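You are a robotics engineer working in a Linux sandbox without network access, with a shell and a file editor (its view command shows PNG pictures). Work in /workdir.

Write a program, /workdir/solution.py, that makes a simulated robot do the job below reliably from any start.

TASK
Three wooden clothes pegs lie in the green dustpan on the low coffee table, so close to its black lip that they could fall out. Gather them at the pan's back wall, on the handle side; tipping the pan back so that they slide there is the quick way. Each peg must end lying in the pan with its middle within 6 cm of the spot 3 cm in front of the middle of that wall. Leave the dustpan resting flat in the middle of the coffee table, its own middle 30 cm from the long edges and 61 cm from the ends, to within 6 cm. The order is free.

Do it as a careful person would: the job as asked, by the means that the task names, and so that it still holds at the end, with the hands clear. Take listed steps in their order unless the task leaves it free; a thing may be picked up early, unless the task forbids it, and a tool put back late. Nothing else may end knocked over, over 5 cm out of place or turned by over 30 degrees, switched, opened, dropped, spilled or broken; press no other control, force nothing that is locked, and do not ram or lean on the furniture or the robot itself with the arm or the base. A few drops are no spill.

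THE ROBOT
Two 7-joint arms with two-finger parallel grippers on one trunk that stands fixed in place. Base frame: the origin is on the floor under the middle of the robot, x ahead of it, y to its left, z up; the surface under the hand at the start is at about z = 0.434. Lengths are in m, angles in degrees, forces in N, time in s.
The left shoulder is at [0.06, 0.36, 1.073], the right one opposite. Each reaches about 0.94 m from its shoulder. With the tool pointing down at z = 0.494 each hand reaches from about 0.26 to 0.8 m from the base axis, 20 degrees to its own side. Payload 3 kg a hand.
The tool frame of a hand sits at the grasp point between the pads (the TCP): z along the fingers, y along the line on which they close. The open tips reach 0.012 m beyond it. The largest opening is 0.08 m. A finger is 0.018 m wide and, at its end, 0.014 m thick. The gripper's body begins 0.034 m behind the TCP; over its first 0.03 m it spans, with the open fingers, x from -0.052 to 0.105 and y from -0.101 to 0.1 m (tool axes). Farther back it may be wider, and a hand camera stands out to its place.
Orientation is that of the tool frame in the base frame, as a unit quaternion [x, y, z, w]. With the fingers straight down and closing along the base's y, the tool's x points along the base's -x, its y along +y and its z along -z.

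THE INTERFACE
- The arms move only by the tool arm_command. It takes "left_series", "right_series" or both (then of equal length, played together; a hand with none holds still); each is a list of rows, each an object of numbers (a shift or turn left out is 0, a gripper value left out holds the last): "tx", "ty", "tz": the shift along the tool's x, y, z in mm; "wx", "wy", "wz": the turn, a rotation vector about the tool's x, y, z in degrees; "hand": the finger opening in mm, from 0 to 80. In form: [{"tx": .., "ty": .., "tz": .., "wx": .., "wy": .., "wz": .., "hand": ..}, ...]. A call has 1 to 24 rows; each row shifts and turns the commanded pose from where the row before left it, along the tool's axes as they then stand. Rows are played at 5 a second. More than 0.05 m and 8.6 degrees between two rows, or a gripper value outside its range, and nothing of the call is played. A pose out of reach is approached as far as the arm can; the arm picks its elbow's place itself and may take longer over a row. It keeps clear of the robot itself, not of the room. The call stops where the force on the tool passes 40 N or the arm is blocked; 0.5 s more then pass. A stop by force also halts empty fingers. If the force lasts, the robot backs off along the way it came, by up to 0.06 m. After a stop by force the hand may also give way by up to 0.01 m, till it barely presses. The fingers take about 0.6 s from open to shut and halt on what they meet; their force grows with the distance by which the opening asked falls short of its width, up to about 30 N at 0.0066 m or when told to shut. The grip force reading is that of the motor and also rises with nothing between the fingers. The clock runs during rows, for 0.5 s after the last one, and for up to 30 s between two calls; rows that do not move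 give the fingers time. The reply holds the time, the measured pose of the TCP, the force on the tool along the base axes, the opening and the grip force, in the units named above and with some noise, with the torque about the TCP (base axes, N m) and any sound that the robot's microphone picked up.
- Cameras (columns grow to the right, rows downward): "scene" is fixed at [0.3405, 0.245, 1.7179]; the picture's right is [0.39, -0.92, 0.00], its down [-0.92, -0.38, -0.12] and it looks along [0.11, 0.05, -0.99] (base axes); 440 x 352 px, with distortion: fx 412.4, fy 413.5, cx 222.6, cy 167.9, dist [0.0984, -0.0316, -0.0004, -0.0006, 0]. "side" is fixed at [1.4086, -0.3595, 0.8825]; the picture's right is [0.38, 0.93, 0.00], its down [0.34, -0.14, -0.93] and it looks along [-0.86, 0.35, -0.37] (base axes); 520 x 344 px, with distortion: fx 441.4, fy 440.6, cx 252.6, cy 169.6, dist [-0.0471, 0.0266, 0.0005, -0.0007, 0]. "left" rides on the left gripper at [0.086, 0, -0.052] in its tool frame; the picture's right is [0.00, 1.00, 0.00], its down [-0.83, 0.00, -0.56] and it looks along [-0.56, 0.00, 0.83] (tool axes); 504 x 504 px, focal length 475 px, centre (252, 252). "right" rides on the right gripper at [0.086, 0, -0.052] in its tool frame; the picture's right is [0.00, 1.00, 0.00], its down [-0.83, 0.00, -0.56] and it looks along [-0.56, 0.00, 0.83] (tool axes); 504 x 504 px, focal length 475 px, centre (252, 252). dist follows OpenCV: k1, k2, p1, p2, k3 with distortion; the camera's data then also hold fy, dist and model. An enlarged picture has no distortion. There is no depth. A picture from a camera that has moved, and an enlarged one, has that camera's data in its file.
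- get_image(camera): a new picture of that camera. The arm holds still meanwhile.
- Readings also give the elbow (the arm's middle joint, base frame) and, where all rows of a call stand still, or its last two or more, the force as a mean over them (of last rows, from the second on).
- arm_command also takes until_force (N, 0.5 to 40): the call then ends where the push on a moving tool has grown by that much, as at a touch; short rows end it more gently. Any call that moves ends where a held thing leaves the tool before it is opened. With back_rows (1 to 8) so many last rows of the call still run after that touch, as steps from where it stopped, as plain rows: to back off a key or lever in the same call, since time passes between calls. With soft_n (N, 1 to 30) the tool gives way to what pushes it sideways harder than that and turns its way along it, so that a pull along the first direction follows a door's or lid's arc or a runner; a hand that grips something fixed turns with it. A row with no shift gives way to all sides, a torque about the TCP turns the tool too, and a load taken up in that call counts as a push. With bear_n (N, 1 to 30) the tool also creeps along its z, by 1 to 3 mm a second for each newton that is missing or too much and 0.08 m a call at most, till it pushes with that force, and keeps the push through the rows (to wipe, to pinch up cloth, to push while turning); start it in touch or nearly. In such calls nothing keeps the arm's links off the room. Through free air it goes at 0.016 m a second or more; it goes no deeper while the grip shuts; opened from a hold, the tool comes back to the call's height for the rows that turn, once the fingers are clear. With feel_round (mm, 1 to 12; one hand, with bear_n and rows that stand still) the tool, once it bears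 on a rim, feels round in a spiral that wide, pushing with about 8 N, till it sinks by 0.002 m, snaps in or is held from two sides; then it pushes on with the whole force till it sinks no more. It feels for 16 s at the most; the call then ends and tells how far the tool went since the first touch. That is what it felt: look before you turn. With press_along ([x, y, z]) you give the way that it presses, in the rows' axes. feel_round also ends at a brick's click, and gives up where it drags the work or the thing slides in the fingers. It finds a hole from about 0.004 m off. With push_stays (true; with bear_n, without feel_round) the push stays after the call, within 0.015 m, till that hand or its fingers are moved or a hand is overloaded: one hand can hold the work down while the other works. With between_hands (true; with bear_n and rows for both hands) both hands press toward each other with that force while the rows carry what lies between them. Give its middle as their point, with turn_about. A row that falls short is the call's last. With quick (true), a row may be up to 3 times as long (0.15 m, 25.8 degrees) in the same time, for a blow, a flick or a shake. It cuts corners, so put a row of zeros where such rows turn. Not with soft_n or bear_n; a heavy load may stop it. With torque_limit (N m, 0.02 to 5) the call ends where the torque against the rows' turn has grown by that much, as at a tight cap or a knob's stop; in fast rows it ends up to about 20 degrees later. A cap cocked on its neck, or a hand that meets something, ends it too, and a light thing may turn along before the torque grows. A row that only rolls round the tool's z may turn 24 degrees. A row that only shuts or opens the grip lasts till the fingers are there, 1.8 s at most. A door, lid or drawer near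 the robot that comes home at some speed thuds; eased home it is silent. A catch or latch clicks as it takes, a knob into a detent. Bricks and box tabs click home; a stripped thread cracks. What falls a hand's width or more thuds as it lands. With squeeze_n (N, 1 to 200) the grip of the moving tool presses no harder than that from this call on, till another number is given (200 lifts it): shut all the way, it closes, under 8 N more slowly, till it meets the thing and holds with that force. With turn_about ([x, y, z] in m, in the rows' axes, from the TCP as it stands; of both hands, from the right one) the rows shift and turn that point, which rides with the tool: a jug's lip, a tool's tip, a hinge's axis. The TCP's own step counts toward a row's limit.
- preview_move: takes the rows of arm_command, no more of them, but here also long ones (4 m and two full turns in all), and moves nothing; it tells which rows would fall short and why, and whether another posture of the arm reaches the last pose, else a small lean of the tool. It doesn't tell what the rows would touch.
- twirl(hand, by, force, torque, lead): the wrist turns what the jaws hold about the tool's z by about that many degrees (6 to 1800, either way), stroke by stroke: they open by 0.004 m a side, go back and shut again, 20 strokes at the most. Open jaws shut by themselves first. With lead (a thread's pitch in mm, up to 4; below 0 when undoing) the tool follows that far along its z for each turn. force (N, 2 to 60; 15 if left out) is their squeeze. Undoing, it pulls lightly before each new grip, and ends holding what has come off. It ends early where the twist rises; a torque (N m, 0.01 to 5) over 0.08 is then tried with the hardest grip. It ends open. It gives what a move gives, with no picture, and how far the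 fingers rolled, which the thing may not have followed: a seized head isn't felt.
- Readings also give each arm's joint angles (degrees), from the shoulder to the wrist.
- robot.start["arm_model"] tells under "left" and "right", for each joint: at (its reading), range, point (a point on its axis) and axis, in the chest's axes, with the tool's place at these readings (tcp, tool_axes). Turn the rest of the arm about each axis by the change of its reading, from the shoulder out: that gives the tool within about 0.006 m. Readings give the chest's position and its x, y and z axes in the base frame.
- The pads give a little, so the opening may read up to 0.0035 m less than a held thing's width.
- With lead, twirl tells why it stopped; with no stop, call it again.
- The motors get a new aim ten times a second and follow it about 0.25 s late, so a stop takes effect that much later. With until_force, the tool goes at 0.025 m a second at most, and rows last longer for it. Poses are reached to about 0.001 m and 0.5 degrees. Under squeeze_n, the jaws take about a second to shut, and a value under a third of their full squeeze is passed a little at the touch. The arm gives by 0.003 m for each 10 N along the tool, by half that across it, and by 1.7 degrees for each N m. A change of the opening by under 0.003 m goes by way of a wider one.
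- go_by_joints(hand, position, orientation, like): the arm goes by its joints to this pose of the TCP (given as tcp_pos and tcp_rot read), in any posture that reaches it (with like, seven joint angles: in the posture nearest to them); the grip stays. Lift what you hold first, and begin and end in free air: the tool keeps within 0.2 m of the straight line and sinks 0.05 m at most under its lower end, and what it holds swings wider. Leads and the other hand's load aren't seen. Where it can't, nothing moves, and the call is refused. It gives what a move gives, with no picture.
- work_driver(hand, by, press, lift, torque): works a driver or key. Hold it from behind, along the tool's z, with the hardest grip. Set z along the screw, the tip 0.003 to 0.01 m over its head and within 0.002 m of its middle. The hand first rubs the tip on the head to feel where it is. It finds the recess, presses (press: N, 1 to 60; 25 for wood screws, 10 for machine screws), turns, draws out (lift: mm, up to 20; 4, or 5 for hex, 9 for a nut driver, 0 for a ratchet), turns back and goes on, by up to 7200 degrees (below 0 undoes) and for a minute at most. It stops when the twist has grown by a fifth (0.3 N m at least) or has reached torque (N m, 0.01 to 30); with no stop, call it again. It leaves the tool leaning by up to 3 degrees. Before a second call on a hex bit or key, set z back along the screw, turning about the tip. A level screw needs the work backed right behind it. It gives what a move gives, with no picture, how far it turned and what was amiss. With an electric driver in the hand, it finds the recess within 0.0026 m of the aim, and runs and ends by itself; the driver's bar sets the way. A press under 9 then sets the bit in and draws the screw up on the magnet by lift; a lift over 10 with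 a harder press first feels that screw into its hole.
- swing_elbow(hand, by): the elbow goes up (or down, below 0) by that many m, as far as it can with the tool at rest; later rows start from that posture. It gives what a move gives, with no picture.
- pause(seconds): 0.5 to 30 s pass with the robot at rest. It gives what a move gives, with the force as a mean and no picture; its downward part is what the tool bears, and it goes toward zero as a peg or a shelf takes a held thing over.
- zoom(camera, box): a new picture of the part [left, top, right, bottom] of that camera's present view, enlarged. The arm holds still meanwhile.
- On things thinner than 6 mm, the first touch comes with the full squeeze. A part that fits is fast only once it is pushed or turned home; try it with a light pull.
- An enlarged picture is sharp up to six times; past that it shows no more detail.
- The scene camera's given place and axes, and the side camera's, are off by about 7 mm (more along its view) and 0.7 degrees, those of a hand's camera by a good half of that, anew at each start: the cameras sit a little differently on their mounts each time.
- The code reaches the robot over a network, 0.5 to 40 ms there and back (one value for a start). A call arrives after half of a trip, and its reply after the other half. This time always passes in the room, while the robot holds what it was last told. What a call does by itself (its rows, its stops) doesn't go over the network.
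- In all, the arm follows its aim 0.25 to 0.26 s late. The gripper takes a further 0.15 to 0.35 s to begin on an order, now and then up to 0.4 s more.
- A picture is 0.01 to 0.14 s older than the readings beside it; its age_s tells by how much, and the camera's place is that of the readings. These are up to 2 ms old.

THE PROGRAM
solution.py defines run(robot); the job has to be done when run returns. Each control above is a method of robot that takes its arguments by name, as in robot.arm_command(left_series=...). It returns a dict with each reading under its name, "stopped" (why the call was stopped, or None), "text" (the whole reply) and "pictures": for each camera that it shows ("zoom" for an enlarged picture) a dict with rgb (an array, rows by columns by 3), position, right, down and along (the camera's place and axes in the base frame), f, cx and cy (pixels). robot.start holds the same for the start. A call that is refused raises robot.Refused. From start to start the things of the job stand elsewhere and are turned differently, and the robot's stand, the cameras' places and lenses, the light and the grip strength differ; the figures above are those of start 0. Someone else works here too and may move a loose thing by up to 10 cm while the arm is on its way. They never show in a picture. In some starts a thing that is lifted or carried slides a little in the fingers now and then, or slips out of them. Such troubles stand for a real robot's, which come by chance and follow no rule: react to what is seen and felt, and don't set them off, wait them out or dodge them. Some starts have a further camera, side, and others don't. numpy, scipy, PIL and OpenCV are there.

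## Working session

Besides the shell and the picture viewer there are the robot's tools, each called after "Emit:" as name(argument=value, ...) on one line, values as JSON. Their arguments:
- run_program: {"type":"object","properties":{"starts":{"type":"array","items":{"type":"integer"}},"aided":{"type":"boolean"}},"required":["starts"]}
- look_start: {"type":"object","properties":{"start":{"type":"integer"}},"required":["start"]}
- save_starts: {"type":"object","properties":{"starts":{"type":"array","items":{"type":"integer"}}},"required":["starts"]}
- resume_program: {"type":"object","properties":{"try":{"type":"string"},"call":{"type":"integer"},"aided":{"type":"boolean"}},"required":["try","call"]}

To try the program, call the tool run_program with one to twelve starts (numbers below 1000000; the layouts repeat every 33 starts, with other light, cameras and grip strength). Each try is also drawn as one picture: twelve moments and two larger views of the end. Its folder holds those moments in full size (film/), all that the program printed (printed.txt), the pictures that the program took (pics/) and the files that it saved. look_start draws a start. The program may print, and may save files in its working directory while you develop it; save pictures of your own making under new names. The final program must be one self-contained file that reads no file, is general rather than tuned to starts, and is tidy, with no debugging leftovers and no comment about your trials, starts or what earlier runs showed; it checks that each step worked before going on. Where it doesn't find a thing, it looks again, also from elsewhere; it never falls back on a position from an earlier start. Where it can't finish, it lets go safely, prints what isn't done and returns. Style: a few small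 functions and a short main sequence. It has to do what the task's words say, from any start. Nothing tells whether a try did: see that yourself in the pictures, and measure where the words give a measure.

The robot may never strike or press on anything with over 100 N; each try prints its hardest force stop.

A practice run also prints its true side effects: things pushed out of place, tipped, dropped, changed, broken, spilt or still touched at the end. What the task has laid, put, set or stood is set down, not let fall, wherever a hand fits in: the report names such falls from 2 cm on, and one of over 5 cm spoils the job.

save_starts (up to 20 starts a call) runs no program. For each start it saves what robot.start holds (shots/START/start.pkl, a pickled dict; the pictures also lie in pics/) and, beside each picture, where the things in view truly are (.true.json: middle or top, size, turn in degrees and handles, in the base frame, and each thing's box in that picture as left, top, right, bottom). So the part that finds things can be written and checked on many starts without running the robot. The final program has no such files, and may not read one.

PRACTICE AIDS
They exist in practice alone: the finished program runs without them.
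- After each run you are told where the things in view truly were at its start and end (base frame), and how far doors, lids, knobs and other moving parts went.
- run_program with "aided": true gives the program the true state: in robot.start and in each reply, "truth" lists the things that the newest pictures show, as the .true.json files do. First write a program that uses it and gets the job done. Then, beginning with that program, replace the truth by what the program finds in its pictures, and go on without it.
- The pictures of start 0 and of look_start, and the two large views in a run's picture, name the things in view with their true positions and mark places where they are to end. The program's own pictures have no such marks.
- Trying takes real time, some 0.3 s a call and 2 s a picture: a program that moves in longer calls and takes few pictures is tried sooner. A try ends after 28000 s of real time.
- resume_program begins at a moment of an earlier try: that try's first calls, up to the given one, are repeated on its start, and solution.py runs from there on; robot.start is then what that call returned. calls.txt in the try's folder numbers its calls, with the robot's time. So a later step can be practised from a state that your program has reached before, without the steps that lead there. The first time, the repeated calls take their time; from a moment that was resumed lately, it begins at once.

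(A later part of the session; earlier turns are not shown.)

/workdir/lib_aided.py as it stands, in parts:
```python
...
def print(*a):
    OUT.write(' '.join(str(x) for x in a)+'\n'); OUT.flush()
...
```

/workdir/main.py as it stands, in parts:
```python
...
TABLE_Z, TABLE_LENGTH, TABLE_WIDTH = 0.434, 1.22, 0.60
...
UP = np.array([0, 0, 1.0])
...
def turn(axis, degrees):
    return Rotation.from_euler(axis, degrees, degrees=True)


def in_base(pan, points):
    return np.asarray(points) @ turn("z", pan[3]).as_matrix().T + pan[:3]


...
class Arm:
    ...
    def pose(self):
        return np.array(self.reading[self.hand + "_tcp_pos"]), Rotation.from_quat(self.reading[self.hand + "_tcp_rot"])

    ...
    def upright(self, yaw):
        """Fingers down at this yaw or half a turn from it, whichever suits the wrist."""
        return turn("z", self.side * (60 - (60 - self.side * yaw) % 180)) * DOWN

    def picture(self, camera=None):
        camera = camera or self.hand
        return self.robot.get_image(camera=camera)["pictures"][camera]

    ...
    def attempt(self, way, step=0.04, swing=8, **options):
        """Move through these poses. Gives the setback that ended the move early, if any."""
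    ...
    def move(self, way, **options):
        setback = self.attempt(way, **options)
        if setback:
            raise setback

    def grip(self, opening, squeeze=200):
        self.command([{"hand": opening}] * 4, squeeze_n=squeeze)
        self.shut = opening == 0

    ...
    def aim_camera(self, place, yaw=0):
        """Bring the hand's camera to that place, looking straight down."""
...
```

View /tmp/m1.png

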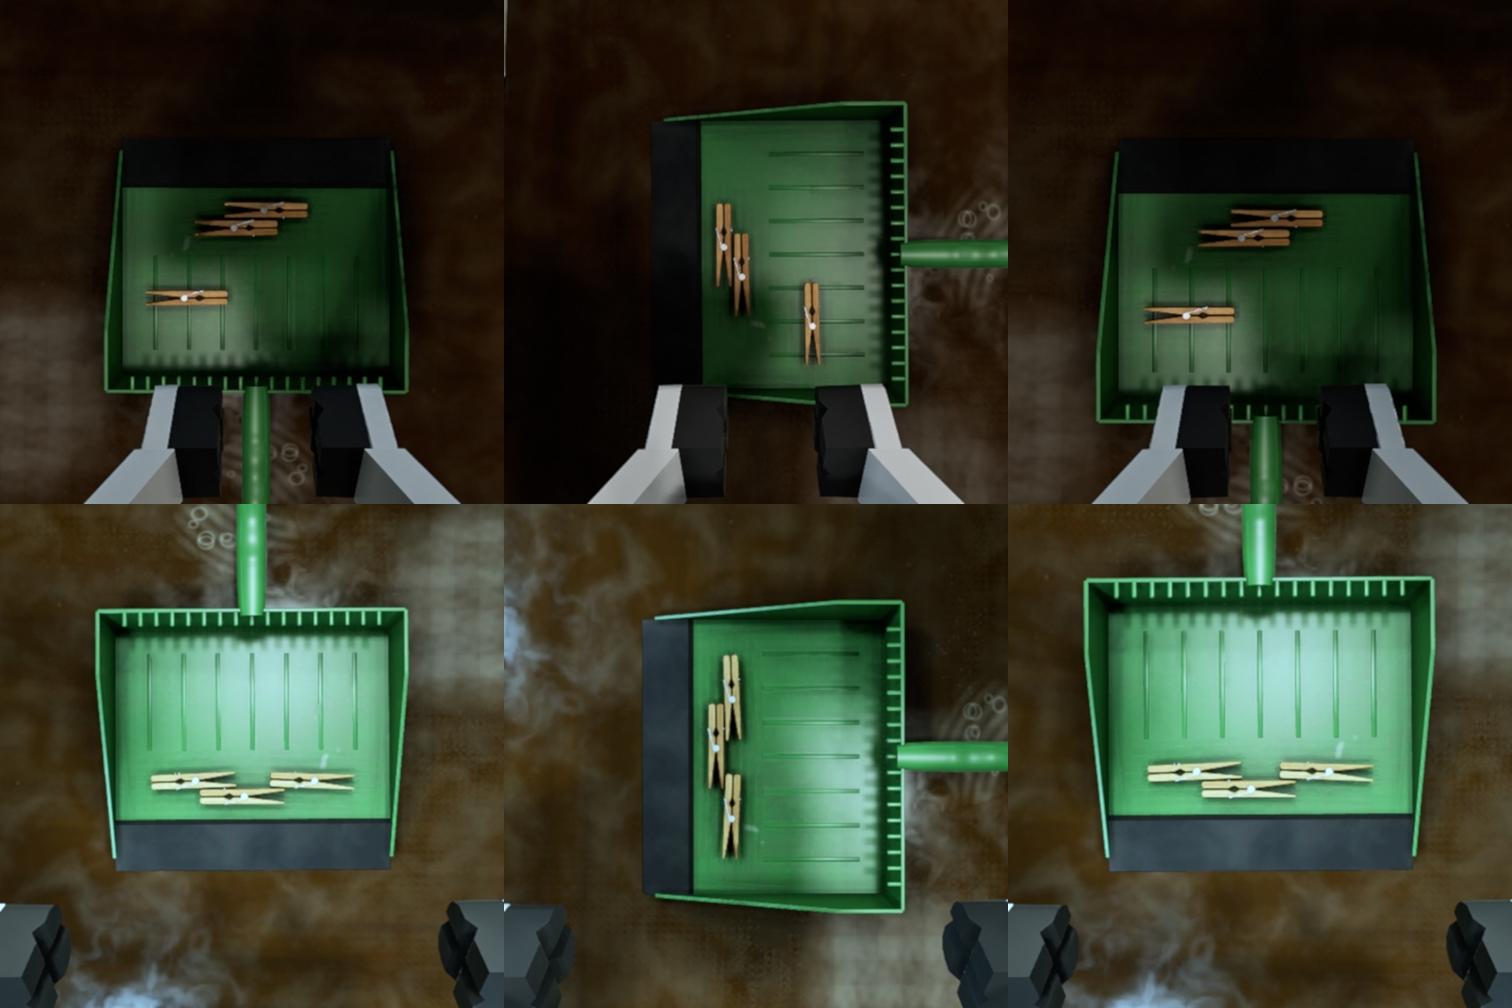

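```bash
cd /workdir && cat > scan.py <<'E'
import re,glob,ast,sys,numpy as np
for f in sorted(glob.glob(f'runs/{sys.argv[1] if len(sys.argv)>1 else "0"}*/trace.txt')):
    prev=None
    for l in open(f):
        m=re.search(r'pan (\[[^\]]*\]) (\S+) tilt (\S+) (\[\[.*?\]\])',l)
        if not m: continue
        w=re.search(r' g (\S+)',l); g=float(w.group(1)) if w else 0
        pan=np.array(ast.literal_eval(m.group(1))); pegs=np.array(ast.literal_eval(m.group(4)))
        if prev is not None and len(pegs)==len(prev[1]) and g<2 and prev[2]<2:
            dp=np.linalg.norm(pan-prev[0]); dg=np.linalg.norm((pegs-prev[1])[:,:2],axis=1).max()
            if dp>0.012 or dg>10: print(f, l[:22], 'dp',round(dp,3),'dg',round(dg), prev[1].tolist(), pegs.tolist())
        prev=pan,pegs,g
E
python3 scan.py; ls runs | wc -l; ls runs/013_start41 runs/013_start41/film; cat runs/013_start41/printed.txt | head -3; sed -n '/tip_back/,+3p' runs/013_start41/trace.txt | cut -c1-250
```

```text
runs/010_start0/trace.txt 16 arm right 31.6 [0.4 dp 0.216 dg 1 [[-132, -52, 9, 87], [-144, 10, 9, 89], [-131, 51, 9, 92]] [[-131, -53, 9, 87], [-144, 9, 9, 89], [-130, 51, 9, 92]]
runs/010_start0/trace.txt 30 arm left 56.4 [0.42 dp 0.0 dg 37 [[-131, -52, 9, 87], [-144, 10, 9, 89], [-131, 51, 9, 90]] [[-131, -52, 9, 87], [-144, 10, 9, 89], [-110, 21, 10, 90]]
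runs/010_start0/trace.txt 43 arm left 76.9 [0.40 dp 0.0 dg 32 [[-131, -52, 9, 89], [-144, 10, 9, 90], [-110, 21, 9, 90]] [[-128, -20, 11, 89], [-144, 10, 9, 90], [-110, 21, 9, 90]]
runs/010_start0/trace.txt 58 arm left 103.1 [0.5 dp 0.032 dg 115 [[-128, -20, 10, 90], [-144, 10, 10, 90], [-111, 21, 9, 90]] [[-16, -23, 8, 89], [-29, 10, 8, 71], [-3, 19, 8, 90]]
runs/010_start0/trace.txt 60 arm left 107.3 [0.5 dp 0.029 dg 2 [[-16, -23, 9, 89], [-28, 10, 8, 71], [-3, 19, 8, 90]] [[-14, -24, 11, 89], [-26, 10, 9, 68], [-1, 19, 11, 89]]
runs/010_start0/trace.txt 61 arm left 109.8 [0.5 dp 0.012 dg 2 [[-14, -24, 11, 89], [-26, 10, 9, 68], [-1, 19, 11, 89]] [[-15, -24, 8, 89], [-28, 10, 8, 68], [-3, 19, 8, 90]]
runs/010_start13/trace.txt 16 arm left 32.2 [0.45 dp 0.258 dg 2 [[-131, -52, 9, 88], [-144, 7, 9, 90], [-130, 49, 9, 92]] [[-132, -50, 10, 87], [-144, 9, 10, 89], [-130, 51, 9, 91]]
runs/010_start13/trace.txt 29 arm right 53.9 [0.5 dp 0.0 dg 14 [[-132, -49, 9, 87], [-144, 9, 9, 89], [-130, 51, 9, 91]] [[-132, -49, 9, 87], [-158, 7, 9, 90], [-132, 50, 9, 89]]
runs/010_start13/trace.txt 30 arm right 56.4 [0.5 dp 0.0 dg 36 [[-132, -49, 9, 87], [-158, 7, 9, 90], [-132, 50, 9, 89]] [[-132, -49, 9, 87], [-158, 7, 9, 90], [-110, 22, 11, 89]]
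runs/010_start13/trace.txt 43 arm right 76.5 [0.5 dp 0.0 dg 30 [[-129, -49, 9, 89], [-158, 7, 9, 90], [-110, 21, 9, 90]] [[-131, -19, 11, 90], [-158, 7, 9, 90], [-110, 21, 9, 90]]
runs/010_start13/trace.txt 61 arm right 103.2 [0. dp 0.04 dg 126 [[-131, -21, 11, 91], [-158, 6, 10, 91], [-110, 20, 10, 90]] [[-15, -24, 8, 96], [-32, 8, 8, 77], [-3, 25, 8, 90]]
runs/010_start13/trace.txt 63 arm right 107.0 [0. dp 0.026 dg 1 [[-13, -23, 8, 96], [-30, 9, 8, 77], [-2, 26, 7, 90]] [[-13, -23, 9, 98], [-31, 8, 9, 75], [-3, 26, 9, 90]]
runs/010_start13/trace.txt 64 arm right 109.7 [0. dp 0.015 dg 1 [[-13, -23, 9, 98], [-31, 8, 9, 75], [-3, 26, 9, 90]] [[-14, -24, 8, 98], [-31, 8, 8, 75], [-3, 26, 8, 90]]
runs/010_start2/trace.txt 16 arm right 29.4 [0.3 dp 0.24 dg 1 [[-132, -50, 9, 88], [-144, 9, 9, 90], [-130, 50, 9, 92]] [[-131, -49, 9, 88], [-144, 9, 9, 90], [-131, 51, 9, 92]]
runs/010_start2/trace.txt 30 arm left 53.4 [0.41 dp 0.0 dg 36 [[-134, -51, 9, 91], [-152, 8, 9, 83], [-129, 49, 9, 94]] [[-112, -23, 11, 91], [-152, 8, 9, 83], [-129, 49, 9, 94]]
runs/010_start2/trace.txt 43 arm left 75.3 [0.34 dp 0.0 dg 31 [[-112, -23, 9, 91], [-152, 8, 9, 83], [-131, 48, 9, 96]] [[-112, -23, 9, 91], [-152, -3, 9, 83], [-135, 17, 10, 91]]
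runs/010_start2/trace.txt 58 arm left 102.7 [0.4 dp 0.032 dg 123 [[-112, -23, 10, 91], [-152, -3, 10, 83], [-135, 17, 10, 91]] [[-3, -22, 8, 90], [-29, -4, 9, 85], [-14, 22, 8, 85]]
runs/010_start2/trace.txt 60 arm left 106.8 [0.4 dp 0.028 dg 1 [[-3, -22, 8, 90], [-29, -4, 9, 85], [-14, 22, 8, 85]] [[-2, -21, 10, 90], [-28, -4, 9, 84], [-13, 23, 9, 84]]
runs/010_start2/trace.txt 61 arm left 109.5 [0.4 dp 0.013 dg 2 [[-2, -21, 10, 90], [-28, -4, 9, 84], [-13, 23, 9, 84]] [[-3, -22, 8, 90], [-29, -3, 8, 83], [-14, 21, 8, 83]]
runs/010_start24/trace.txt 16 arm right 31.5 [0.4 dp 0.268 dg 1 [[-131, -50, 9, 88], [-144, 9, 9, 90], [-131, 50, 9, 92]] [[-131, -50, 10, 88], [-144, 9, 10, 90], [-131, 51, 9, 92]]
runs/010_start24/trace.txt 17 arm right 34.4 [0.4 dp 0.129 dg 1 [[-131, -50, 10, 88], [-144, 9, 10, 90], [-131, 51, 9, 92]] [[-131, -50, 10, 88], [-144, 9, 10, 90], [-130, 50, 10, 92]]
runs/010_start24/trace.txt 31 arm left 59.0 [0.38 dp 0.0 dg 37 [[-131, -50, 9, 88], [-144, 9, 9, 90], [-133, 50, 9, 91]] [[-131, -50, 9, 88], [-144, 9, 9, 90], [-112, 19, 10, 90]]
runs/010_start24/trace.txt 44 arm left 80.4 [0.36 dp 0.0 dg 25 [[-132, -50, 9, 90], [-146, 8, 9, 93], [-112, 19, 9, 90]] [[-130, -25, 9, 90], [-146, 8, 9, 93], [-112, 19, 9, 90]]
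runs/010_start24/trace.txt 59 arm left 106.5 [0.5 dp 0.03 dg 119 [[-130, -25, 9, 91], [-146, 8, 9, 93], [-113, 18, 9, 90]] [[-12, -33, 8, 101], [-27, 12, 8, 72], [-3, 19, 8, 90]]
runs/010_start24/trace.txt 61 arm left 110.8 [0.5 dp 0.026 dg 0 [[-12, -33, 9, 101], [-27, 12, 8, 72], [-3, 19, 8, 90]] [[-12, -33, 9, 103], [-27, 12, 8, 69], [-3, 19, 10, 90]]
runs/010_start24/trace.txt 62 arm left 113.4 [0.5 dp 0.015 dg 1 [[-12, -33, 9, 103], [-27, 12, 8, 69], [-3, 19, 10, 90]] [[-11, -33, 8, 103], [-27, 12, 8, 69], [-3, 19, 8, 90]]
runs/011_start33/trace.txt 16 arm right 30.5 [0.4 dp 0.199 dg 1 [[-131, -49, 9, 88], [-144, 10, 9, 90], [-131, 51, 9, 92]] [[-131, -50, 9, 87], [-144, 9, 9, 90], [-130, 51, 9, 92]]
runs/011_start33/trace.txt 30 arm left 56.4 [0.43 dp 0.0 dg 37 [[-131, -50, 9, 88], [-144, 9, 9, 90], [-131, 50, 9, 90]] [[-131, -50, 9, 88], [-144, 9, 9, 90], [-110, 19, 10, 90]]
runs/011_start33/trace.txt 43 arm left 78.5 [0.41 dp 0.0 dg 27 [[-130, -49, 9, 90], [-144, 9, 9, 90], [-110, 19, 9, 90]] [[-128, -22, 10, 90], [-144, 9, 9, 90], [-110, 19, 9, 90]]
runs/011_start33/trace.txt 58 arm left 104.9 [0.5 dp 0.031 dg 118 [[-127, -22, 9, 91], [-144, 8, 9, 90], [-110, 18, 8, 91]] [[-16, -26, 9, 90], [-26, 14, 8, 74], [-3, 18, 8, 90]]
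runs/011_start33/trace.txt 60 arm left 108.5 [0.5 dp 0.028 dg 1 [[-15, -26, 8, 90], [-26, 14, 8, 74], [-3, 19, 8, 90]] [[-15, -26, 9, 90], [-25, 14, 8, 71], [-3, 19, 10, 90]]
runs/011_start33/trace.txt 61 arm left 111.1 [0.5 dp 0.013 dg 1 [[-15, -26, 9, 90], [-25, 14, 8, 71], [-3, 19, 10, 90]] [[-16, -26, 8, 90], [-26, 14, 8, 71], [-3, 19, 8, 90]]
runs/011_start34/trace.txt 16 arm right 31.5 [0.4 dp 0.264 dg 0 [[-131, -51, 9, 87], [-144, 8, 9, 90], [-130, 50, 9, 92]] [[-131, -51, 7, 88], [-144, 8, 7, 90], [-130, 50, 6, 92]]
runs/011_start34/trace.txt 31 arm left 58.1 [0.38 dp 0.0 dg 35 [[-131, -51, 9, 88], [-144, 8, 9, 90], [-131, 49, 10, 90]] [[-131, -51, 9, 88], [-144, 8, 9, 90], [-115, 18, 11, 90]]
runs/011_start34/trace.txt 44 arm left 81.0 [0.36 dp 0.0 dg 30 [[-134, -51, 10, 90], [-150, 9, 9, 78], [-115, 18, 9, 90]] [[-131, -21, 11, 90], [-150, 9, 9, 78], [-115, 18, 9, 90]]
runs/011_start34/trace.txt 58 arm left 104.5 [0.5 dp 0.012 dg 1 [[-132, -20, 9, 90], [-150, 9, 9, 78], [-115, 18, 9, 90]] [[-132, -20, 9, 90], [-150, 9, 9, 78], [-114, 18, 8, 90]]
runs/011_start34/trace.txt 59 arm left 106.8 [0.5 dp 0.032 dg 122 [[-132, -20, 9, 90], [-150, 9, 9, 78], [-114, 18, 8, 90]] [[-16, -22, 9, 90], [-28, 10, 8, 80], [-3, 19, 8, 90]]
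runs/011_start34/trace.txt 61 arm left 110.9 [0.5 dp 0.029 dg 0 [[-15, -22, 9, 90], [-28, 10, 8, 80], [-3, 19, 8, 90]] [[-15, -22, 9, 90], [-28, 10, 9, 78], [-3, 19, 10, 90]]
runs/011_start34/trace.txt 62 arm left 113.6 [0.5 dp 0.014 dg 0 [[-15, -22, 9, 90], [-28, 10, 9, 78], [-3, 19, 10, 90]] [[-15, -22, 9, 90], [-28, 10, 9, 78], [-3, 19, 8, 90]]
runs/011_start35/trace.txt 16 arm right 30.9 [0.3 dp 0.268 dg 1 [[-131, -49, 9, 88], [-144, 9, 9, 90], [-131, 51, 9, 92]] [[-130, -49, 6, 88], [-144, 9, 7, 90], [-130, 50, 7, 92]]
runs/011_start35/trace.txt 31 arm left 58.8 [0.34 dp 0.0 dg 38 [[-131, -49, 9, 88], [-146, 9, 9, 96], [-133, 50, 9, 90]] [[-131, -49, 9, 88], [-146, 9, 9, 96], [-112, 18, 12, 90]]
runs/011_start35/trace.txt 44 arm left 82.6 [0.39 dp 0.0 dg 29 [[-132, -50, 9, 90], [-151, 10, 9, 86], [-111, 17, 9, 90]] [[-130, -21, 10, 90], [-151, 10, 9, 86], [-111, 17, 9, 90]]
runs/011_start35/trace.txt 59 arm left 109.4 [0.4 dp 0.032 dg 124 [[-130, -23, 10, 90], [-151, 9, 10, 86], [-112, 17, 10, 90]] [[-13, -34, 8, 97], [-27, 8, 9, 72], [-3, 17, 9, 90]]
runs/011_start35/trace.txt 61 arm left 113.3 [0.4 dp 0.026 dg 1 [[-13, -34, 8, 97], [-27, 8, 9, 72], [-3, 18, 8, 90]] [[-14, -34, 8, 98], [-28, 7, 8, 69], [-4, 17, 8, 90]]
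runs/011_start35/trace.txt 62 arm left 115.9 [0.4 dp 0.016 dg 1 [[-14, -34, 8, 98], [-28, 7, 8, 69], [-4, 17, 8, 90]] [[-14, -34, 8, 98], [-27, 8, 9, 69], [-4, 17, 8, 90]]
runs/011_start36/trace.txt 16 arm right 31.0 [0.4 dp 0.243 dg 1 [[-131, -50, 9, 88], [-144, 9, 9, 90], [-131, 50, 9, 92]] [[-131, -51, 9, 88], [-144, 8, 9, 90], [-130, 49, 9, 92]]
runs/011_start36/trace.txt 30 arm left 57.0 [0.38 dp 0.0 dg 38 [[-130, -51, 9, 88], [-144, 8, 9, 91], [-132, 50, 9, 90]] [[-130, -51, 9, 88], [-144, 8, 9, 91], [-112, 18, 11, 90]]
runs/011_start36/trace.txt 43 arm left 79.2 [0.36 dp 0.0 dg 30 [[-132, -51, 10, 90], [-146, 8, 9, 87], [-112, 18, 9, 90]] [[-130, -21, 10, 90], [-146, 8, 9, 87], [-112, 18, 9, 90]]
runs/011_start36/trace.txt 58 arm left 105.7 [0.5 dp 0.032 dg 119 [[-131, -20, 11, 90], [-146, 9, 11, 87], [-113, 19, 10, 90]] [[-16, -24, 9, 90], [-27, 11, 9, 72], [-3, 20, 8, 90]]
runs/011_start36/trace.txt 60 arm left 109.5 [0.5 dp 0.027 dg 1 [[-16, -24, 9, 90], [-27, 11, 9, 72], [-3, 20, 8, 90]] [[-16, -24, 9, 90], [-28, 11, 9, 69], [-3, 20, 9, 90]]
runs/011_start36/trace.txt 61 arm left 112.1 [0.5 dp 0.014 dg 1 [[-16, -24, 9, 90], [-28, 11, 9, 69], [-3, 20, 9, 90]] [[-15, -24, 8, 90], [-27, 12, 9, 69], [-3, 20, 8, 90]]
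runs/011_start37/trace.txt 16 arm right 32.8 [0.4 dp 0.265 dg 1 [[-131, -50, 9, 88], [-144, 9, 9, 90], [-131, 51, 9, 92]] [[-131, -50, 9, 88], [-144, 9, 9, 90], [-131, 50, 8, 92]]
runs/011_start37/trace.txt 17 arm right 33.9 [0.4 dp 0.024 dg 1 [[-131, -50, 9, 88], [-144, 9, 9, 90], [-131, 50, 8, 92]] [[-131, -51, 9, 88], [-144, 8, 9, 90], [-131, 50, 9, 92]]
runs/011_start37/trace.txt 31 arm left 60.7 [0.38 dp 0.0 dg 36 [[-129, -50, 9, 90], [-144, 9, 9, 90], [-131, 51, 9, 92]] [[-108, -21, 10, 90], [-144, 9, 9, 90], [-131, 51, 9, 92]]
runs/011_start37/trace.txt 44 arm left 84.5 [0.36 dp 0.0 dg 33 [[-109, -22, 9, 90], [-144, 9, 9, 90], [-130, 51, 9, 91]] [[-109, -22, 9, 90], [-144, -4, 9, 91], [-127, 18, 10, 91]]
runs/011_start37/trace.txt 59 arm left 111.2 [0.5 dp 0.032 dg 116 [[-109, -22, 9, 90], [-145, -5, 9, 91], [-128, 18, 9, 91]] [[-3, -31, 8, 90], [-30, -4, 9, 80], [-12, 21, 8, 81]]
runs/011_start37/trace.txt 61 arm left 115.4 [0.5 dp 0.027 dg 0 [[-3, -31, 8, 90], [-29, -4, 9, 80], [-12, 21, 8, 81]] [[-3, -31, 10, 90], [-29, -4, 9, 78], [-12, 21, 9, 78]]
runs/011_start37/trace.txt 62 arm left 118.1 [0.5 dp 0.014 dg 1 [[-3, -31, 10, 90], [-29, -4, 9, 78], [-12, 21, 9, 78]] [[-3, -31, 8, 90], [-29, -4, 9, 78], [-12, 20, 8, 78]]
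runs/011_start40/trace.txt 17 arm right 30.1 [0.3 dp 0.201 dg 1 [[-131, -49, 9, 87], [-144, 9, 9, 90], [-131, 51, 9, 92]] [[-131, -49, 9, 87], [-144, 8, 9, 89], [-130, 50, 9, 92]]
runs/011_start40/trace.txt 31 arm left 56.8 [0.32 dp 0.065 dg 1 [[-132, -50, 9, 88], [-144, 8, 9, 90], [-131, 49, 9, 92]] [[-132, -51, 9, 88], [-144, 8, 9, 90], [-132, 49, 9, 92]]
runs/011_start40/trace.txt 44 arm left 82.7 [0.34 dp 0.0 dg 36 [[-132, -51, 9, 88], [-144, 8, 9, 90], [-132, 49, 9, 90]] [[-132, -51, 9, 88], [-144, 8, 9, 90], [-113, 18, 11, 90]]
runs/011_start40/trace.txt 57 arm left 107.4 [0.3 dp 0.0 dg 30 [[-133, -52, 9, 90], [-146, 8, 9, 87], [-113, 18, 9, 90]] [[-129, -22, 10, 90], [-146, 8, 9, 87], [-113, 18, 9, 90]]
runs/011_start40/trace.txt 72 arm left 135.2 [0.4 dp 0.012 dg 109 [[-129, -23, 9, 91], [-147, 8, 10, 88], [-113, 18, 9, 90]] [[-57, -23, 8, 100], [-75, 5, 9, 96], [-4, 21, 8, 90]]
runs/011_start43/trace.txt 17 arm right 30.1 [0.3 dp 0.198 dg 1 [[-131, -51, 9, 88], [-144, 8, 9, 90], [-130, 50, 9, 92]] [[-131, -51, 9, 88], [-144, 8, 9, 90], [-131, 49, 9, 92]]
runs/011_start43/trace.txt 31 arm left 56.4 [0.33 dp 0.065 dg 1 [[-131, -52, 9, 88], [-144, 6, 9, 90], [-131, 48, 9, 92]] [[-131, -52, 9, 88], [-144, 6, 10, 90], [-130, 49, 9, 92]]
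runs/011_start43/trace.txt 44 arm left 80.1 [0.41 dp 0.0 dg 37 [[-132, -52, 10, 91], [-145, 7, 9, 88], [-131, 48, 9, 92]] [[-112, -21, 12, 91], [-145, 7, 9, 88], [-131, 48, 9, 92]]
runs/011_start43/trace.txt 57 arm left 104.5 [0.3 dp 0.0 dg 29 [[-112, -21, 9, 91], [-145, 7, 9, 89], [-132, 48, 9, 90]] [[-112, -21, 9, 91], [-144, -2, 9, 90], [-129, 19, 10, 90]]
runs/011_start43/trace.txt 72 arm left 132.8 [0.4 dp 0.032 dg 115 [[-112, -20, 9, 90], [-144, 0, 9, 89], [-128, 20, 9, 90]] [[-3, -24, 8, 89], [-30, -1, 9, 77], [-13, 18, 9, 77]]
runs/011_start43/trace.txt 74 arm left 136.7 [0.4 dp 0.027 dg 0 [[-3, -24, 8, 89], [-31, -1, 9, 77], [-13, 18, 8, 77]] [[-3, -24, 9, 89], [-31, -1, 9, 75], [-13, 18, 9, 75]]
runs/011_start43/trace.txt 75 arm left 139.3 [0.4 dp 0.015 dg 1 [[-3, -24, 9, 89], [-31, -1, 9, 75], [-13, 18, 9, 75]] [[-3, -24, 8, 89], [-31, 0, 8, 75], [-13, 19, 8, 75]]
runs/011_start46/trace.txt 16 arm left 32.3 [0.46 dp 0.253 dg 0 [[-131, -50, 9, 88], [-144, 8, 9, 90], [-130, 50, 9, 92]] [[-131, -50, 10, 88], [-144, 8, 10, 90], [-130, 50, 10, 92]]
runs/011_start46/trace.txt 30 arm right 58.8 [0.5 dp 0.0 dg 37 [[-131, -50, 9, 88], [-144, 9, 9, 90], [-130, 50, 9, 91]] [[-131, -50, 9, 88], [-144, 9, 9, 90], [-111, 18, 10, 90]]
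runs/011_start46/trace.txt 43 arm right 81.9 [0.5 dp 0.0 dg 27 [[-130, -50, 9, 90], [-144, 9, 9, 90], [-111, 18, 9, 90]] [[-126, -23, 11, 90], [-144, 9, 9, 90], [-111, 18, 9, 90]]
runs/011_start46/trace.txt 61 arm right 108.8 [0. dp 0.025 dg 23 [[-125, -23, 9, 90], [-144, 9, 9, 90], [-109, 19, 9, 91]] [[-103, -24, 9, 91], [-124, 7, 9, 91], [-86, 18, 9, 91]]
runs/011_start46/trace.txt 62 arm right 110.5 [0. dp 0.005 dg 87 [[-103, -24, 9, 91], [-124, 7, 9, 91], [-86, 18, 9, 91]] [[-16, -25, 8, 94], [-103, 8, 9, 93], [-3, 17, 8, 90]]
runs/011_start46/trace.txt 63 arm right 113.2 [0. dp 0.016 dg 1 [[-16, -25, 8, 94], [-103, 8, 9, 93], [-3, 17, 8, 90]] [[-16, -26, 8, 94], [-103, 7, 9, 93], [-4, 17, 8, 90]]
runs/011_start46/trace.txt 89 arm right 155.2 [0. dp 0.033 dg 76 [[-15, -25, 9, 94], [-102, 7, 9, 94], [-3, 18, 9, 90]] [[-16, -26, 9, 89], [-26, 13, 9, 78], [-3, 17, 9, 90]]
runs/011_start46/trace.txt 91 arm right 159.0 [0. dp 0.027 dg 1 [[-16, -26, 9, 89], [-27, 14, 9, 78], [-3, 18, 8, 90]] [[-16, -26, 9, 89], [-26, 13, 9, 76], [-3, 17, 9, 89]]
runs/011_start46/trace.txt 92 arm right 161.7 [0. dp 0.015 dg 1 [[-16, -26, 9, 89], [-26, 13, 9, 76], [-3, 17, 9, 89]] [[-16, -26, 8, 89], [-27, 13, 8, 76], [-3, 16, 8, 89]]
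runs/011_start56/trace.txt 16 arm left 32.5 [0.46 dp 0.249 dg 1 [[-131, -50, 9, 88], [-145, 9, 9, 90], [-131, 50, 9, 92]] [[-131, -51, 10, 88], [-144, 8, 10, 90], [-131, 50, 9, 92]]
runs/011_start56/trace.txt 30 arm right 58.5 [0.5 dp 0.0 dg 34 [[-130, -50, 9, 90], [-144, 8, 9, 90], [-131, 50, 9, 92]] [[-110, -22, 10, 90], [-144, 8, 9, 90], [-131, 50, 9, 92]]
runs/011_start56/trace.txt 43 arm right 81.5 [0.5 dp 0.0 dg 32 [[-110, -22, 9, 90], [-144, 8, 9, 90], [-130, 50, 9, 90]] [[-110, -22, 9, 90], [-145, -2, 9, 89], [-125, 18, 10, 90]]
runs/011_start56/trace.txt 61 arm right 109.0 [0. dp 0.041 dg 115 [[-110, -22, 9, 90], [-145, -2, 9, 89], [-124, 18, 9, 90]] [[-4, -34, 9, 90], [-30, -5, 8, 76], [-13, 11, 8, 76]]
runs/011_start56/trace.txt 63 arm right 113.0 [0. dp 0.033 dg 2 [[-3, -34, 8, 90], [-29, -5, 8, 76], [-12, 10, 8, 76]] [[-1, -34, 14, 90], [-27, -4, 11, 74], [-10, 10, 13, 74]]
runs/011_start57/trace.txt 16 arm right 32.5 [0.4 dp 0.277 dg 1 [[-131, -49, 9, 87], [-144, 9, 9, 90], [-130, 51, 9, 92]] [[-131, -50, 10, 88], [-144, 9, 10, 90], [-131, 51, 10, 92]]
runs/011_start57/trace.txt 17 arm right 35.7 [0.4 dp 0.12 dg 1 [[-131, -50, 10, 88], [-144, 9, 10, 90], [-131, 51, 10, 92]] [[-131, -50, 9, 88], [-144, 9, 9, 90], [-131, 50, 9, 92]]
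runs/011_start57/trace.txt 30 arm left 60.6 [0.37 dp 0.0 dg 13 [[-131, -49, 9, 88], [-144, 10, 9, 90], [-131, 51, 9, 92]] [[-131, -49, 9, 88], [-157, 10, 9, 89], [-133, 51, 9, 89]]
runs/011_start57/trace.txt 31 arm left 63.1 [0.39 dp 0.0 dg 40 [[-131, -49, 9, 88], [-157, 10, 9, 89], [-133, 51, 9, 89]] [[-131, -49, 9, 88], [-157, 10, 9, 89], [-113, 16, 11, 90]]
runs/011_start57/trace.txt 44 arm left 87.1 [0.37 dp 0.0 dg 27 [[-132, -49, 9, 90], [-157, 10, 9, 89], [-113, 16, 9, 90]] [[-133, -22, 10, 90], [-157, 10, 9, 89], [-113, 16, 9, 90]]
runs/011_start57/trace.txt 59 arm left 113.5 [0.5 dp 0.034 dg 128 [[-132, -21, 9, 90], [-155, 10, 10, 89], [-112, 16, 10, 89]] [[-15, -23, 9, 90], [-27, 14, 9, 72], [-3, 17, 8, 90]]
runs/011_start57/trace.txt 61 arm left 117.6 [0.5 dp 0.027 dg 1 [[-16, -23, 9, 90], [-27, 14, 9, 72], [-3, 17, 8, 90]] [[-16, -23, 9, 89], [-27, 14, 9, 69], [-3, 18, 9, 90]]
runs/011_start57/trace.txt 62 arm left 120.3 [0.5 dp 0.016 dg 0 [[-16, -23, 9, 89], [-27, 14, 9, 69], [-3, 18, 9, 90]] [[-16, -23, 8, 89], [-27, 14, 9, 69], [-3, 18, 8, 90]]
runs/011_start61/trace.txt 16 arm left 33.7 [0.45 dp 0.243 dg 1 [[-131, -50, 9, 88], [-145, 9, 9, 90], [-131, 51, 9, 92]] [[-131, -50, 10, 88], [-144, 9, 10, 90], [-131, 51, 9, 92]]
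runs/011_start61/trace.txt 30 arm right 60.1 [0.5 dp 0.0 dg 36 [[-131, -50, 9, 88], [-144, 9, 9, 90], [-130, 51, 9, 90]] [[-131, -50, 9, 88], [-144, 9, 9, 90], [-113, 19, 10, 90]]
runs/011_start61/trace.txt 43 arm right 83.1 [0.5 dp 0.0 dg 28 [[-132, -49, 9, 90], [-145, 9, 9, 90], [-113, 19, 9, 90]] [[-128, -21, 10, 90], [-145, 9, 9, 90], [-113, 19, 9, 90]]
runs/011_start61/trace.txt 61 arm right 111.3 [0. dp 0.038 dg 115 [[-127, -22, 9, 90], [-143, 9, 10, 90], [-112, 19, 9, 90]] [[-15, -25, 9, 91], [-28, 7, 8, 82], [-3, 22, 8, 90]]
runs/011_start61/trace.txt 63 arm right 115.4 [0. dp 0.031 dg 3 [[-16, -25, 8, 91], [-28, 7, 8, 82], [-3, 22, 8, 90]] [[-13, -25, 11, 90], [-26, 7, 10, 81], [0, 23, 13, 90]]
runs/011_start64/trace.txt 16 arm right 31.4 [0.4 dp 0.267 dg 3 [[-132, -50, 9, 87], [-144, 10, 9, 89], [-130, 52, 9, 92]] [[-131, -52, 10, 88], [-144, 8, 9, 90], [-131, 49, 9, 92]]
runs/011_start64/trace.txt 17 arm right 32.3 [0.4 dp 0.012 dg 1 [[-131, -52, 10, 88], [-144, 8, 9, 90], [-131, 49, 9, 92]] [[-131, -52, 9, 88], [-145, 7, 9, 90], [-131, 49, 9, 92]]
runs/011_start64/trace.txt 31 arm left 60.0 [0.38 dp 0.0 dg 37 [[-131, -52, 9, 88], [-144, 8, 9, 90], [-132, 50, 9, 90]] [[-131, -52, 9, 88], [-144, 8, 9, 90], [-112, 19, 11, 90]]
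runs/011_start64/trace.txt 44 arm left 81.9 [0.37 dp 0.0 dg 29 [[-130, -52, 9, 90], [-144, 8, 9, 90], [-111, 19, 9, 90]] [[-128, -23, 10, 90], [-144, 8, 9, 90], [-111, 19, 9, 90]]
runs/011_start64/trace.txt 59 arm left 108.2 [0.5 dp 0.032 dg 116 [[-126, -22, 10, 90], [-143, 8, 9, 90], [-111, 19, 9, 90]] [[-15, -25, 9, 90], [-27, 10, 9, 76], [-3, 19, 9, 90]]
runs/011_start64/trace.txt 61 arm left 112.0 [0.5 dp 0.028 dg 1 [[-14, -25, 8, 90], [-27, 10, 8, 76], [-3, 19, 9, 90]] [[-15, -26, 9, 89], [-26, 10, 9, 72], [-2, 19, 10, 89]]
runs/011_start64/trace.txt 62 arm left 114.8 [0.5 dp 0.015 dg 1 [[-15, -26, 9, 89], [-26, 10, 9, 72], [-2, 19, 10, 89]] [[-16, -26, 8, 89], [-27, 10, 8, 72], [-3, 19, 8, 89]]
runs/013_start41/trace.txt 46 arm left 83.1 [0.37 dp 0.0 dg 88 [[-132, -50, 9, 87], [-145, 9, 9, 90], [-112, 15, 9, 90]] [[-132, -50, 9, 87], [-145, 9, 9, 90], [-68, -61, 9, 90]]
51
runs/013_start41:
calls.txt
film
film.png
pics
printed.txt
solution.py
trace.txt

runs/013_start41/film:
00_0s.png
01_12s.png
02_39s.png
03_60s.png
04_87s.png
05_109s.png
06_135s.png
07_151s.png
08_178s.png
09_204s.png
10_230s.png
11_253s.png
Looking again: the dustpan is not seen lying flat
Looking again: the dustpan is not seen lying flat
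Looking again: the dustpan is not seen lying flat
    tip_back -> None 0.2
75 go_ left 132.7 [0.433, 0.0937, 0.7634] F [-0.7, -0.4, 0.4] T [0.04, 0.0, -0.02] w 0.0417 g 0.1 q [22, 33, 8, 121, 14, 56, 19] pan [0.499, 0.095, 0.434] 0.0 tilt 0 [[-13, -18, 8, 73], [-17, 14, 8, 66], [-3, -60, 8, 90]] 
76 get_image {'camera': 'left'}
    refine -> (array([0.4976, 0.1004, 0.4255, 0.0605]), (0.023911303113151972)) 0.1
```

```bash
cd /workdir && sed -n 52,80p runs/013_start41/calls.txt | cut -c1-150
```

```text
52 95.0 s get_image
53 96.9 s go_by_joints
54 96.9 s get_image
55 98.8 s go_by_joints
56 98.8 s get_image
57 100.5 s preview_move
58 102.2 s arm_command
59 103.9 s arm_command
60 103.9 s get_image
61 108.7 s arm_command
62 110.5 s arm_command
63 112.2 s arm_command
64 113.7 s arm_command
65 114.5 s arm_command
66 115.9 s arm_command
67 117.0 s arm_command
68 118.2 s arm_command
69 119.3 s arm_command
70 120.8 s arm_command
71 124.7 s arm_command
72 127.2 s arm_command
73 129.0 s arm_command
74 131.1 s arm_command
75 132.7 s go_by_joints
76 132.7 s get_image
77 134.6 s go_by_joints
78 134.7 s get_image
79 136.5 s go_by_joints
80 136.6 s get_image
```

View /workdir/runs/013_start41/film/04_87s.png

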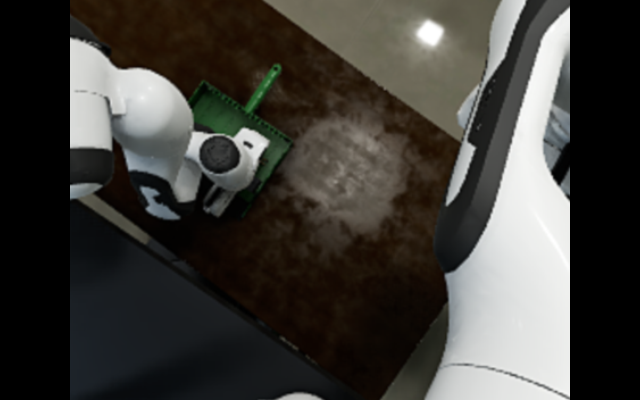

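```bash
cd /workdir && cat > exp1.py <<'E'

def true_state(r):
    t = r['truth']
    pan = [x for x in t if x['name'] == 'dustpan' and 'centre' in x][0]
    T = turn('z', pan['yaw'] + 180)
    o = np.array(pan['centre']) + T.apply([0.039, 0, -0.032])
    pegs = [np.round(T.inv().apply(np.array(x['centre']) - o) * 1000).astype(int).tolist() + [round((x['yaw'] - pan['yaw']) % 180)] for x in t if x['name'] == 'clothes peg']
    return np.r_[o[:2], TABLE_Z, (pan['yaw']+360) % 360 - 180], pegs

def run(robot):
    arm = Arm(robot, 'left')
    r = robot.get_image(camera='left')
    pan, pegs = true_state(r)
    print(pan, pegs)
    for yaw, opening, u, v in ((90, 36, -0.09, 0.083), (90, 36, -0.068, 0.083), (90, 36, -0.04, 0.083), (90, 36, -0.068, 0.04), (90, 36, -0.04, 0.04), (90,36,-0.068,0.015), (90, 36, -0.04, 0.0), (90, 0, -0.04, 0.06), (90, 0, -0.028, 0.06), (0, 0, -0.04, 0.06), (0, 0, -0.022, 0.06), (0, 0, -0.017, 0.06)):
        rot = arm.upright(pan[3] + yaw)
        arm.move([(in_base(pan, (u, v, 0.09)), rot)])
        arm.grip(opening)
        arm.move([(in_base(pan, (u, v, 0.04)), rot)], step=0.01)  if opening else None
        s = arm.attempt([(in_base(pan, (u, v, 0.010)), rot)], step=0.002, until_force=2.5)
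        p = turn('z', pan[3]).inv().apply(arm.pose()[0] - pan[:3])
        print(yaw, opening, u, v, '->', np.round(p * 1000, 1), arm.reading['left_contact_force'], arm.reading['left_wrist_torque'], bool(s), true_state(arm.reading))
        if u == -0.028 or u == -0.017:
            robot.zoom(camera='side', box=[150, 80, 370, 240])
        arm.move([(arm.aim[0] + 0.07 * UP, rot)])
E
cat main.py exp1.py > solution.py
```

```text
(no output)
```

Emit:
resume_program(try="013_start41", call=56, aided=true)

```text
start 41: the program ran to its end; ended at 220 s after 63 calls; force stops 0; side effects: none; picture: runs/014_start41/film.png
truly, at the start (base frame, m): clothes peg middle [0.491, -0.2, 0.443], turned 88.0 degrees; dustpan top [0.545, -0.15, 0.439], turned 180.0 degrees; clothes peg middle [0.478, -0.141, 0.443], turned 90.0 degrees; clothes peg middle [0.491, -0.1, 0.443], turned 92.0 degrees; dustpan middle [0.583, -0.15, 0.466], turned 180.0 degrees; coffee table top [0.448, 0.091, 0.434], turned 87.0 degrees
truly, at the end (base frame, m): clothes peg middle [0.373, 0.077, 0.443], turned 90.0 degrees; dustpan top [0.426, 0.094, 0.439], turned 180.0 degrees; clothes peg middle [0.358, 0.103, 0.443], turned 89.0 degrees; clothes peg middle [0.435, 0.033, 0.443], turned 90.0 degrees; dustpan middle [0.463, 0.094, 0.466], turned 180.0 degrees; coffee table top [0.448, 0.091, 0.434], turned 87.0 degrees
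[0.5   0.095 0.434 0.   ] [[-129, -18, 9, 90], [-145, 9, 9, 90], [-68, -61, 9, 90]]
90 36 -0.09 0.083 -> [-90.2  82.6  16.3] [0.2, 0.1, -1.0] [0.0, 0.0, 0.0] True (array([0.5  , 0.095, 0.434, 0.   ]), [[-129, -18, 9, 90], [-145, 9, 9, 90], [-68, -61, 8, 90]])
90 36 -0.068 0.083 -> [-68.5  83.6  16.1] [-0.8, -0.8, -0.1] [-0.01, -0.01, 0.01] True (array([0.5  , 0.095, 0.434, 0.   ]), [[-129, -18, 9, 90], [-145, 9, 9, 90], [-68, -61, 8, 90]])
90 36 -0.04 0.083 -> [-40.1  83.1  15.8] [0.7, -0.2, -0.6] [0.0, 0.0, -0.01] True (array([0.5  , 0.095, 0.434, 0.   ]), [[-129, -18, 9, 90], [-144, 9, 9, 90], [-68, -61, 8, 90]])
90 36 -0.068 0.04 -> [-68.4  41.1  16.1] [0.3, 0.3, -0.1] [-0.01, -0.02, -0.01] True (array([0.5  , 0.095, 0.434, 0.   ]), [[-129, -18, 9, 90], [-144, 9, 9, 90], [-68, -61, 8, 90]])
90 36 -0.04 0.04 -> [-39.5  38.7  27.2] [-0.9, 0.9, 0.6] [-0.02, 0.01, 0.01] True (array([0.5  , 0.095, 0.434, 0.   ]), [[-129, -18, 9, 90], [-144, 9, 9, 89], [-67, -61, 9, 90]])
90 36 -0.068 0.015 -> [-67.7  15.9  19.6] [0.3, 0.1, 0.4] [-0.02, 0.0, -0.01] True (array([0.501, 0.094, 0.434, 0.   ]), [[-129, -17, 9, 90], [-145, 10, 9, 89], [-68, -60, 9, 90]])
90 36 -0.04 0.0 -> [-39.6  -0.5  32.5] [-0.1, 0.7, -0.2] [-0.02, 0.0, 0.0] True (array([0.502, 0.094, 0.434, 0.   ]), [[-129, -17, 9, 90], [-144, 10, 9, 89], [-68, -61, 9, 90]])
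90 0 -0.04 0.06 -> [-40.1  60.1  15.9] [-0.2, 0.7, -0.4] [-0.02, 0.01, 0.02] True (array([0.502, 0.094, 0.434, 0.   ]), [[-129, -17, 9, 90], [-144, 9, 9, 89], [-67, -61, 8, 90]])
90 0 -0.028 0.06 -> [-27.8  59.6  15.8] [0.7, -0.9, 0.6] [0.03, 0.03, -0.01] True (array([0.502, 0.094, 0.434, 0.   ]), [[-129, -17, 9, 90], [-144, 9, 9, 89], [-67, -61, 8, 90]])
0 0 -0.04 0.06 -> [-40.4  60.2  15.6] [-0.4, -0.1, 0.8] [0.01, 0.0, 0.0] True (array([0.502, 0.094, 0.434, 0.   ]), [[-129, -17, 9, 90], [-144, 9, 9, 89], [-67, -61, 8, 90]])
0 0 -0.022 0.06 -> [-21.3  59.4  15.6] [0.2, -0.2, -0.6] [0.04, -0.01, -0.04] True (array([0.503, 0.094, 0.434, 0.   ]), [[-130, -17, 9, 90], [-145, 9, 9, 89], [-68, -61, 8, 90]])
0 0 -0.017 0.06 -> [-17.6  60.2  15.5] [0.5, 1.5, -0.1] [0.0, -0.02, 0.02] True (array([0.502, 0.094, 0.434, 0.   ]), [[-129, -17, 9, 90], [-144, 9, 9, 89], [-67, -61, 8, 90]])
```

```bash
cd /workdir && python3 - <<'E'
s=open('exp1.py').read()
head=s[:s.index('def run')]
open('exphead.py','w').write(head)
open('exp2.py','w').write(head+'''
def run(robot):
    arm = Arm(robot, 'left')
    r = robot.get_image(camera='left')
    pan, pegs = true_state(r)
    print(pan, pegs)
    def rep(tag):
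        p = turn('z', pan[3]).inv().apply(arm.pose()[0] - pan[:3])
        print(tag, np.round(p * 1000, 1), arm.reading['left_contact_force'], arm.reading['left_wrist_torque'], (arm.reading['stopped'] or '')[:30], true_state(arm.reading))
    rot = arm.upright(pan[3])
    arm.move([(in_base(pan, (-0.01, 0.08, 0.09)), rot)])
    arm.grip(0)
    for u in (-0.012, -0.009, -0.006):
        arm.move([(in_base(pan, (u, 0.08, 0.075)), rot)])
        arm.attempt([(in_base(pan, (u, 0.08, 0.01)), rot)], step=0.003, until_force=2.5)
        rep('probe')
        arm.move([(arm.aim[0] * [1, 1, 0] + [0, 0, TABLE_Z + 0.08], rot)])
    arm.move([(in_base(pan, (-0.01, -0.07, 0.08)), rot)])
    arm.attempt([(in_base(pan, (-0.01, -0.07, 0.015)), rot)], step=0.003, until_force=2.5)
    rep('touch')
    arm.attempt([(arm.aim[0] + turn('z', pan[3]).apply([0, 0.03, 0]), rot)], step=0.003, bear_n=3)
    rep('dragged')
    arm.move([(arm.aim[0] + 0.1 * UP, rot)])
    rep('up')
    arm.grip(80)
    arm.aim_camera(in_base(pan, (-0.06, 0, 0.3)))
    arm.picture()
''')
E
cat main.py exp2.py > solution.py
```

```text
(no output)
```

Emit:
resume_program(try="013_start41", call=74, aided=true)

```text
start 41: the program ran to its end; ended at 168 s after 19 calls; force stops 0; side effects: none; picture: runs/015_start41/film.png
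truly, at the start (base frame, m): clothes peg middle [0.491, -0.2, 0.443], turned 88.0 degrees; dustpan top [0.545, -0.15, 0.439], turned 180.0 degrees; clothes peg middle [0.478, -0.141, 0.443], turned 90.0 degrees; clothes peg middle [0.491, -0.1, 0.443], turned 92.0 degrees; dustpan middle [0.583, -0.15, 0.466], turned 180.0 degrees; coffee table top [0.448, 0.091, 0.434], turned 87.0 degrees
truly, at the end (base frame, m): clothes peg middle [0.487, 0.105, 0.442], turned 72.0 degrees; dustpan top [0.424, 0.095, 0.439], turned 180.0 degrees; clothes peg middle [0.475, 0.109, 0.442], turned 72.0 degrees; clothes peg middle [0.497, 0.039, 0.442], turned 89.0 degrees; dustpan middle [0.462, 0.095, 0.466], turned 180.0 degrees; coffee table top [0.448, 0.091, 0.434], turned 87.0 degrees
[0.499 0.095 0.434 0.   ] [[-13, -18, 8, 73], [-18, 8, 8, 72], [-3, -61, 8, 90]]
probe [-10.5  79.5  17.7] [-0.4, -1.0, 1.4] [-0.02, -0.01, -0.03] stopped in row 22 (left hand): (array([0.499, 0.095, 0.434, 0.   ]), [[-13, -19, 8, 73], [-17, 8, 8, 72], [-3, -61, 8, 90]])
probe [-9.3 80.7 19.2] [0.4, 0.0, 0.0] [-0.01, 0.0, -0.01] stopped in row 20 (left hand): (array([0.499, 0.095, 0.434, 0.   ]), [[-13, -19, 8, 73], [-17, 8, 8, 72], [-3, -61, 8, 90]])
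probe [-5.8 79.3 18.3] [0.1, -0.2, 1.5] [-0.06, 0.01, -0.02] stopped in row 20 (left hand): (array([0.501, 0.095, 0.434, 0.   ]), [[-13, -19, 8, 72], [-18, 8, 8, 72], [-4, -62, 8, 89]])
touch [-10.5 -68.9  25.4] [0.2, 0.1, 0.0] [-0.01, 0.0, 0.01] stopped in row 20 (left hand): (array([0.501, 0.095, 0.434, 0.   ]), [[-13, -19, 8, 72], [-18, 8, 8, 72], [-4, -61, 8, 89]])
dragged [-10.5 -38.9  25.3] [-0.2, -0.1, 2.5] [-0.01, 0.01, 0.03]  (array([0.501, 0.095, 0.434, 0.   ]), [[-14, 10, 8, 72], [-25, 14, 8, 72], [-4, -56, 8, 89]])
up [-10.2 -37.2 125. ] [0.5, 0.1, -0.9] [0.02, 0.03, -0.02]  (array([0.501, 0.095, 0.434, 0.   ]), [[-14, 10, 8, 72], [-26, 14, 8, 72], [-4, -56, 8, 89]])
```

```bash
cd /workdir && python3 - <<'E'
head=open('exphead.py').read()
open('exp2.py','w').write(head+'''
def run(robot):
    arm = Arm(robot, 'left')
    r = robot.get_image(camera='left')
    pan, pegs = true_state(r)
    print(pan, pegs)
    def rep(tag):
        p = turn('z', pan[3]).inv().apply(arm.pose()[0] - pan[:3])
        print(tag, np.round(p * 1000, 1), arm.reading['left_contact_force'], arm.reading['left_wrist_torque'], (arm.reading['stopped'] or '')[:30], true_state(arm.reading))
    rot = arm.upright(pan[3])
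    arm.move([(in_base(pan, (-0.01, -0.08, 0.09)), rot)])
    arm.grip(0)
    arm.move([(in_base(pan, (-0.007, -0.081, 0.08)), rot)])
    arm.attempt([(in_base(pan, (-0.007, -0.081, 0.015)), rot)], step=0.003, until_force=2.5)
    rep('touch')
    arm.picture()
    for i in range(3):
        arm.attempt([(arm.aim[0] + turn('z', pan[3]).apply([0, 0.01, 0]), rot)], step=0.002, bear_n=4)
        rep('dragged')
    arm.picture()
    arm.move([(arm.aim[0] + 0.1 * UP, rot)])
    rep('up')
    arm.grip(80)
    arm.aim_camera(in_base(pan, (-0.06, 0, 0.3)))
    arm.picture()
''')
E
cat main.py exp2.py > solution.py
```

```text
(no output)
```

Emit:
resume_program(try="013_start41", call=74, aided=true)

```text
start 41: the program ran to its end; ended at 148 s after 14 calls; force stops 0; side effects: none; picture: runs/016_start41/film.png
truly, at the start (base frame, m): clothes peg middle [0.491, -0.2, 0.443], turned 88.0 degrees; dustpan top [0.545, -0.15, 0.439], turned 180.0 degrees; clothes peg middle [0.478, -0.141, 0.443], turned 90.0 degrees; clothes peg middle [0.491, -0.1, 0.443], turned 92.0 degrees; dustpan middle [0.583, -0.15, 0.466], turned 180.0 degrees; coffee table top [0.448, 0.091, 0.434], turned 87.0 degrees
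truly, at the end (base frame, m): clothes peg middle [0.487, 0.077, 0.442], turned 73.0 degrees; dustpan top [0.423, 0.095, 0.439], turned -180.0 degrees; clothes peg middle [0.483, 0.103, 0.442], turned 72.0 degrees; clothes peg middle [0.497, 0.034, 0.442], turned 90.0 degrees; dustpan middle [0.461, 0.095, 0.466], turned -180.0 degrees; coffee table top [0.448, 0.091, 0.434], turned 87.0 degrees
[0.499 0.095 0.434 0.   ] [[-13, -18, 8, 73], [-18, 8, 8, 72], [-3, -61, 8, 90]]
touch [ -5.5 -80.4  60. ] [-0.3, -0.6, 0.5] [0.03, 0.0, -0.02] stopped in row 9 (left hand):  (array([0.499, 0.095, 0.434, 0.   ]), [[-13, -19, 8, 73], [-17, 8, 8, 72], [-3, -61, 8, 90]])
dragged [ -5.5 -70.6  50.2] [0.2, -0.4, 1.1] [0.01, 0.0, 0.03]  (array([0.5  , 0.095, 0.434, 0.   ]), [[-13, -19, 8, 73], [-18, 8, 8, 72], [-3, -61, 8, 90]])
dragged [ -5.6 -61.   42.5] [0.0, -0.2, 0.3] [0.05, 0.02, 0.02]  (array([0.5  , 0.095, 0.434, 0.   ]), [[-13, -19, 8, 73], [-18, 8, 8, 72], [-3, -61, 8, 90]])
dragged [ -5.7 -50.6  33. ] [-0.4, -0.1, 1.2] [0.02, 0.0, 0.0]  (array([0.5  , 0.095, 0.434, 0.   ]), [[-13, -18, 8, 73], [-17, 8, 8, 72], [-3, -61, 8, 90]])
up [ -5.5 -49.2 131.9] [0.2, -0.5, 0.8] [0.02, 0.0, 0.0]  (array([0.5  , 0.095, 0.434, 0.   ]), [[-13, -18, 8, 73], [-17, 8, 8, 72], [-3, -61, 8, 90]])
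```

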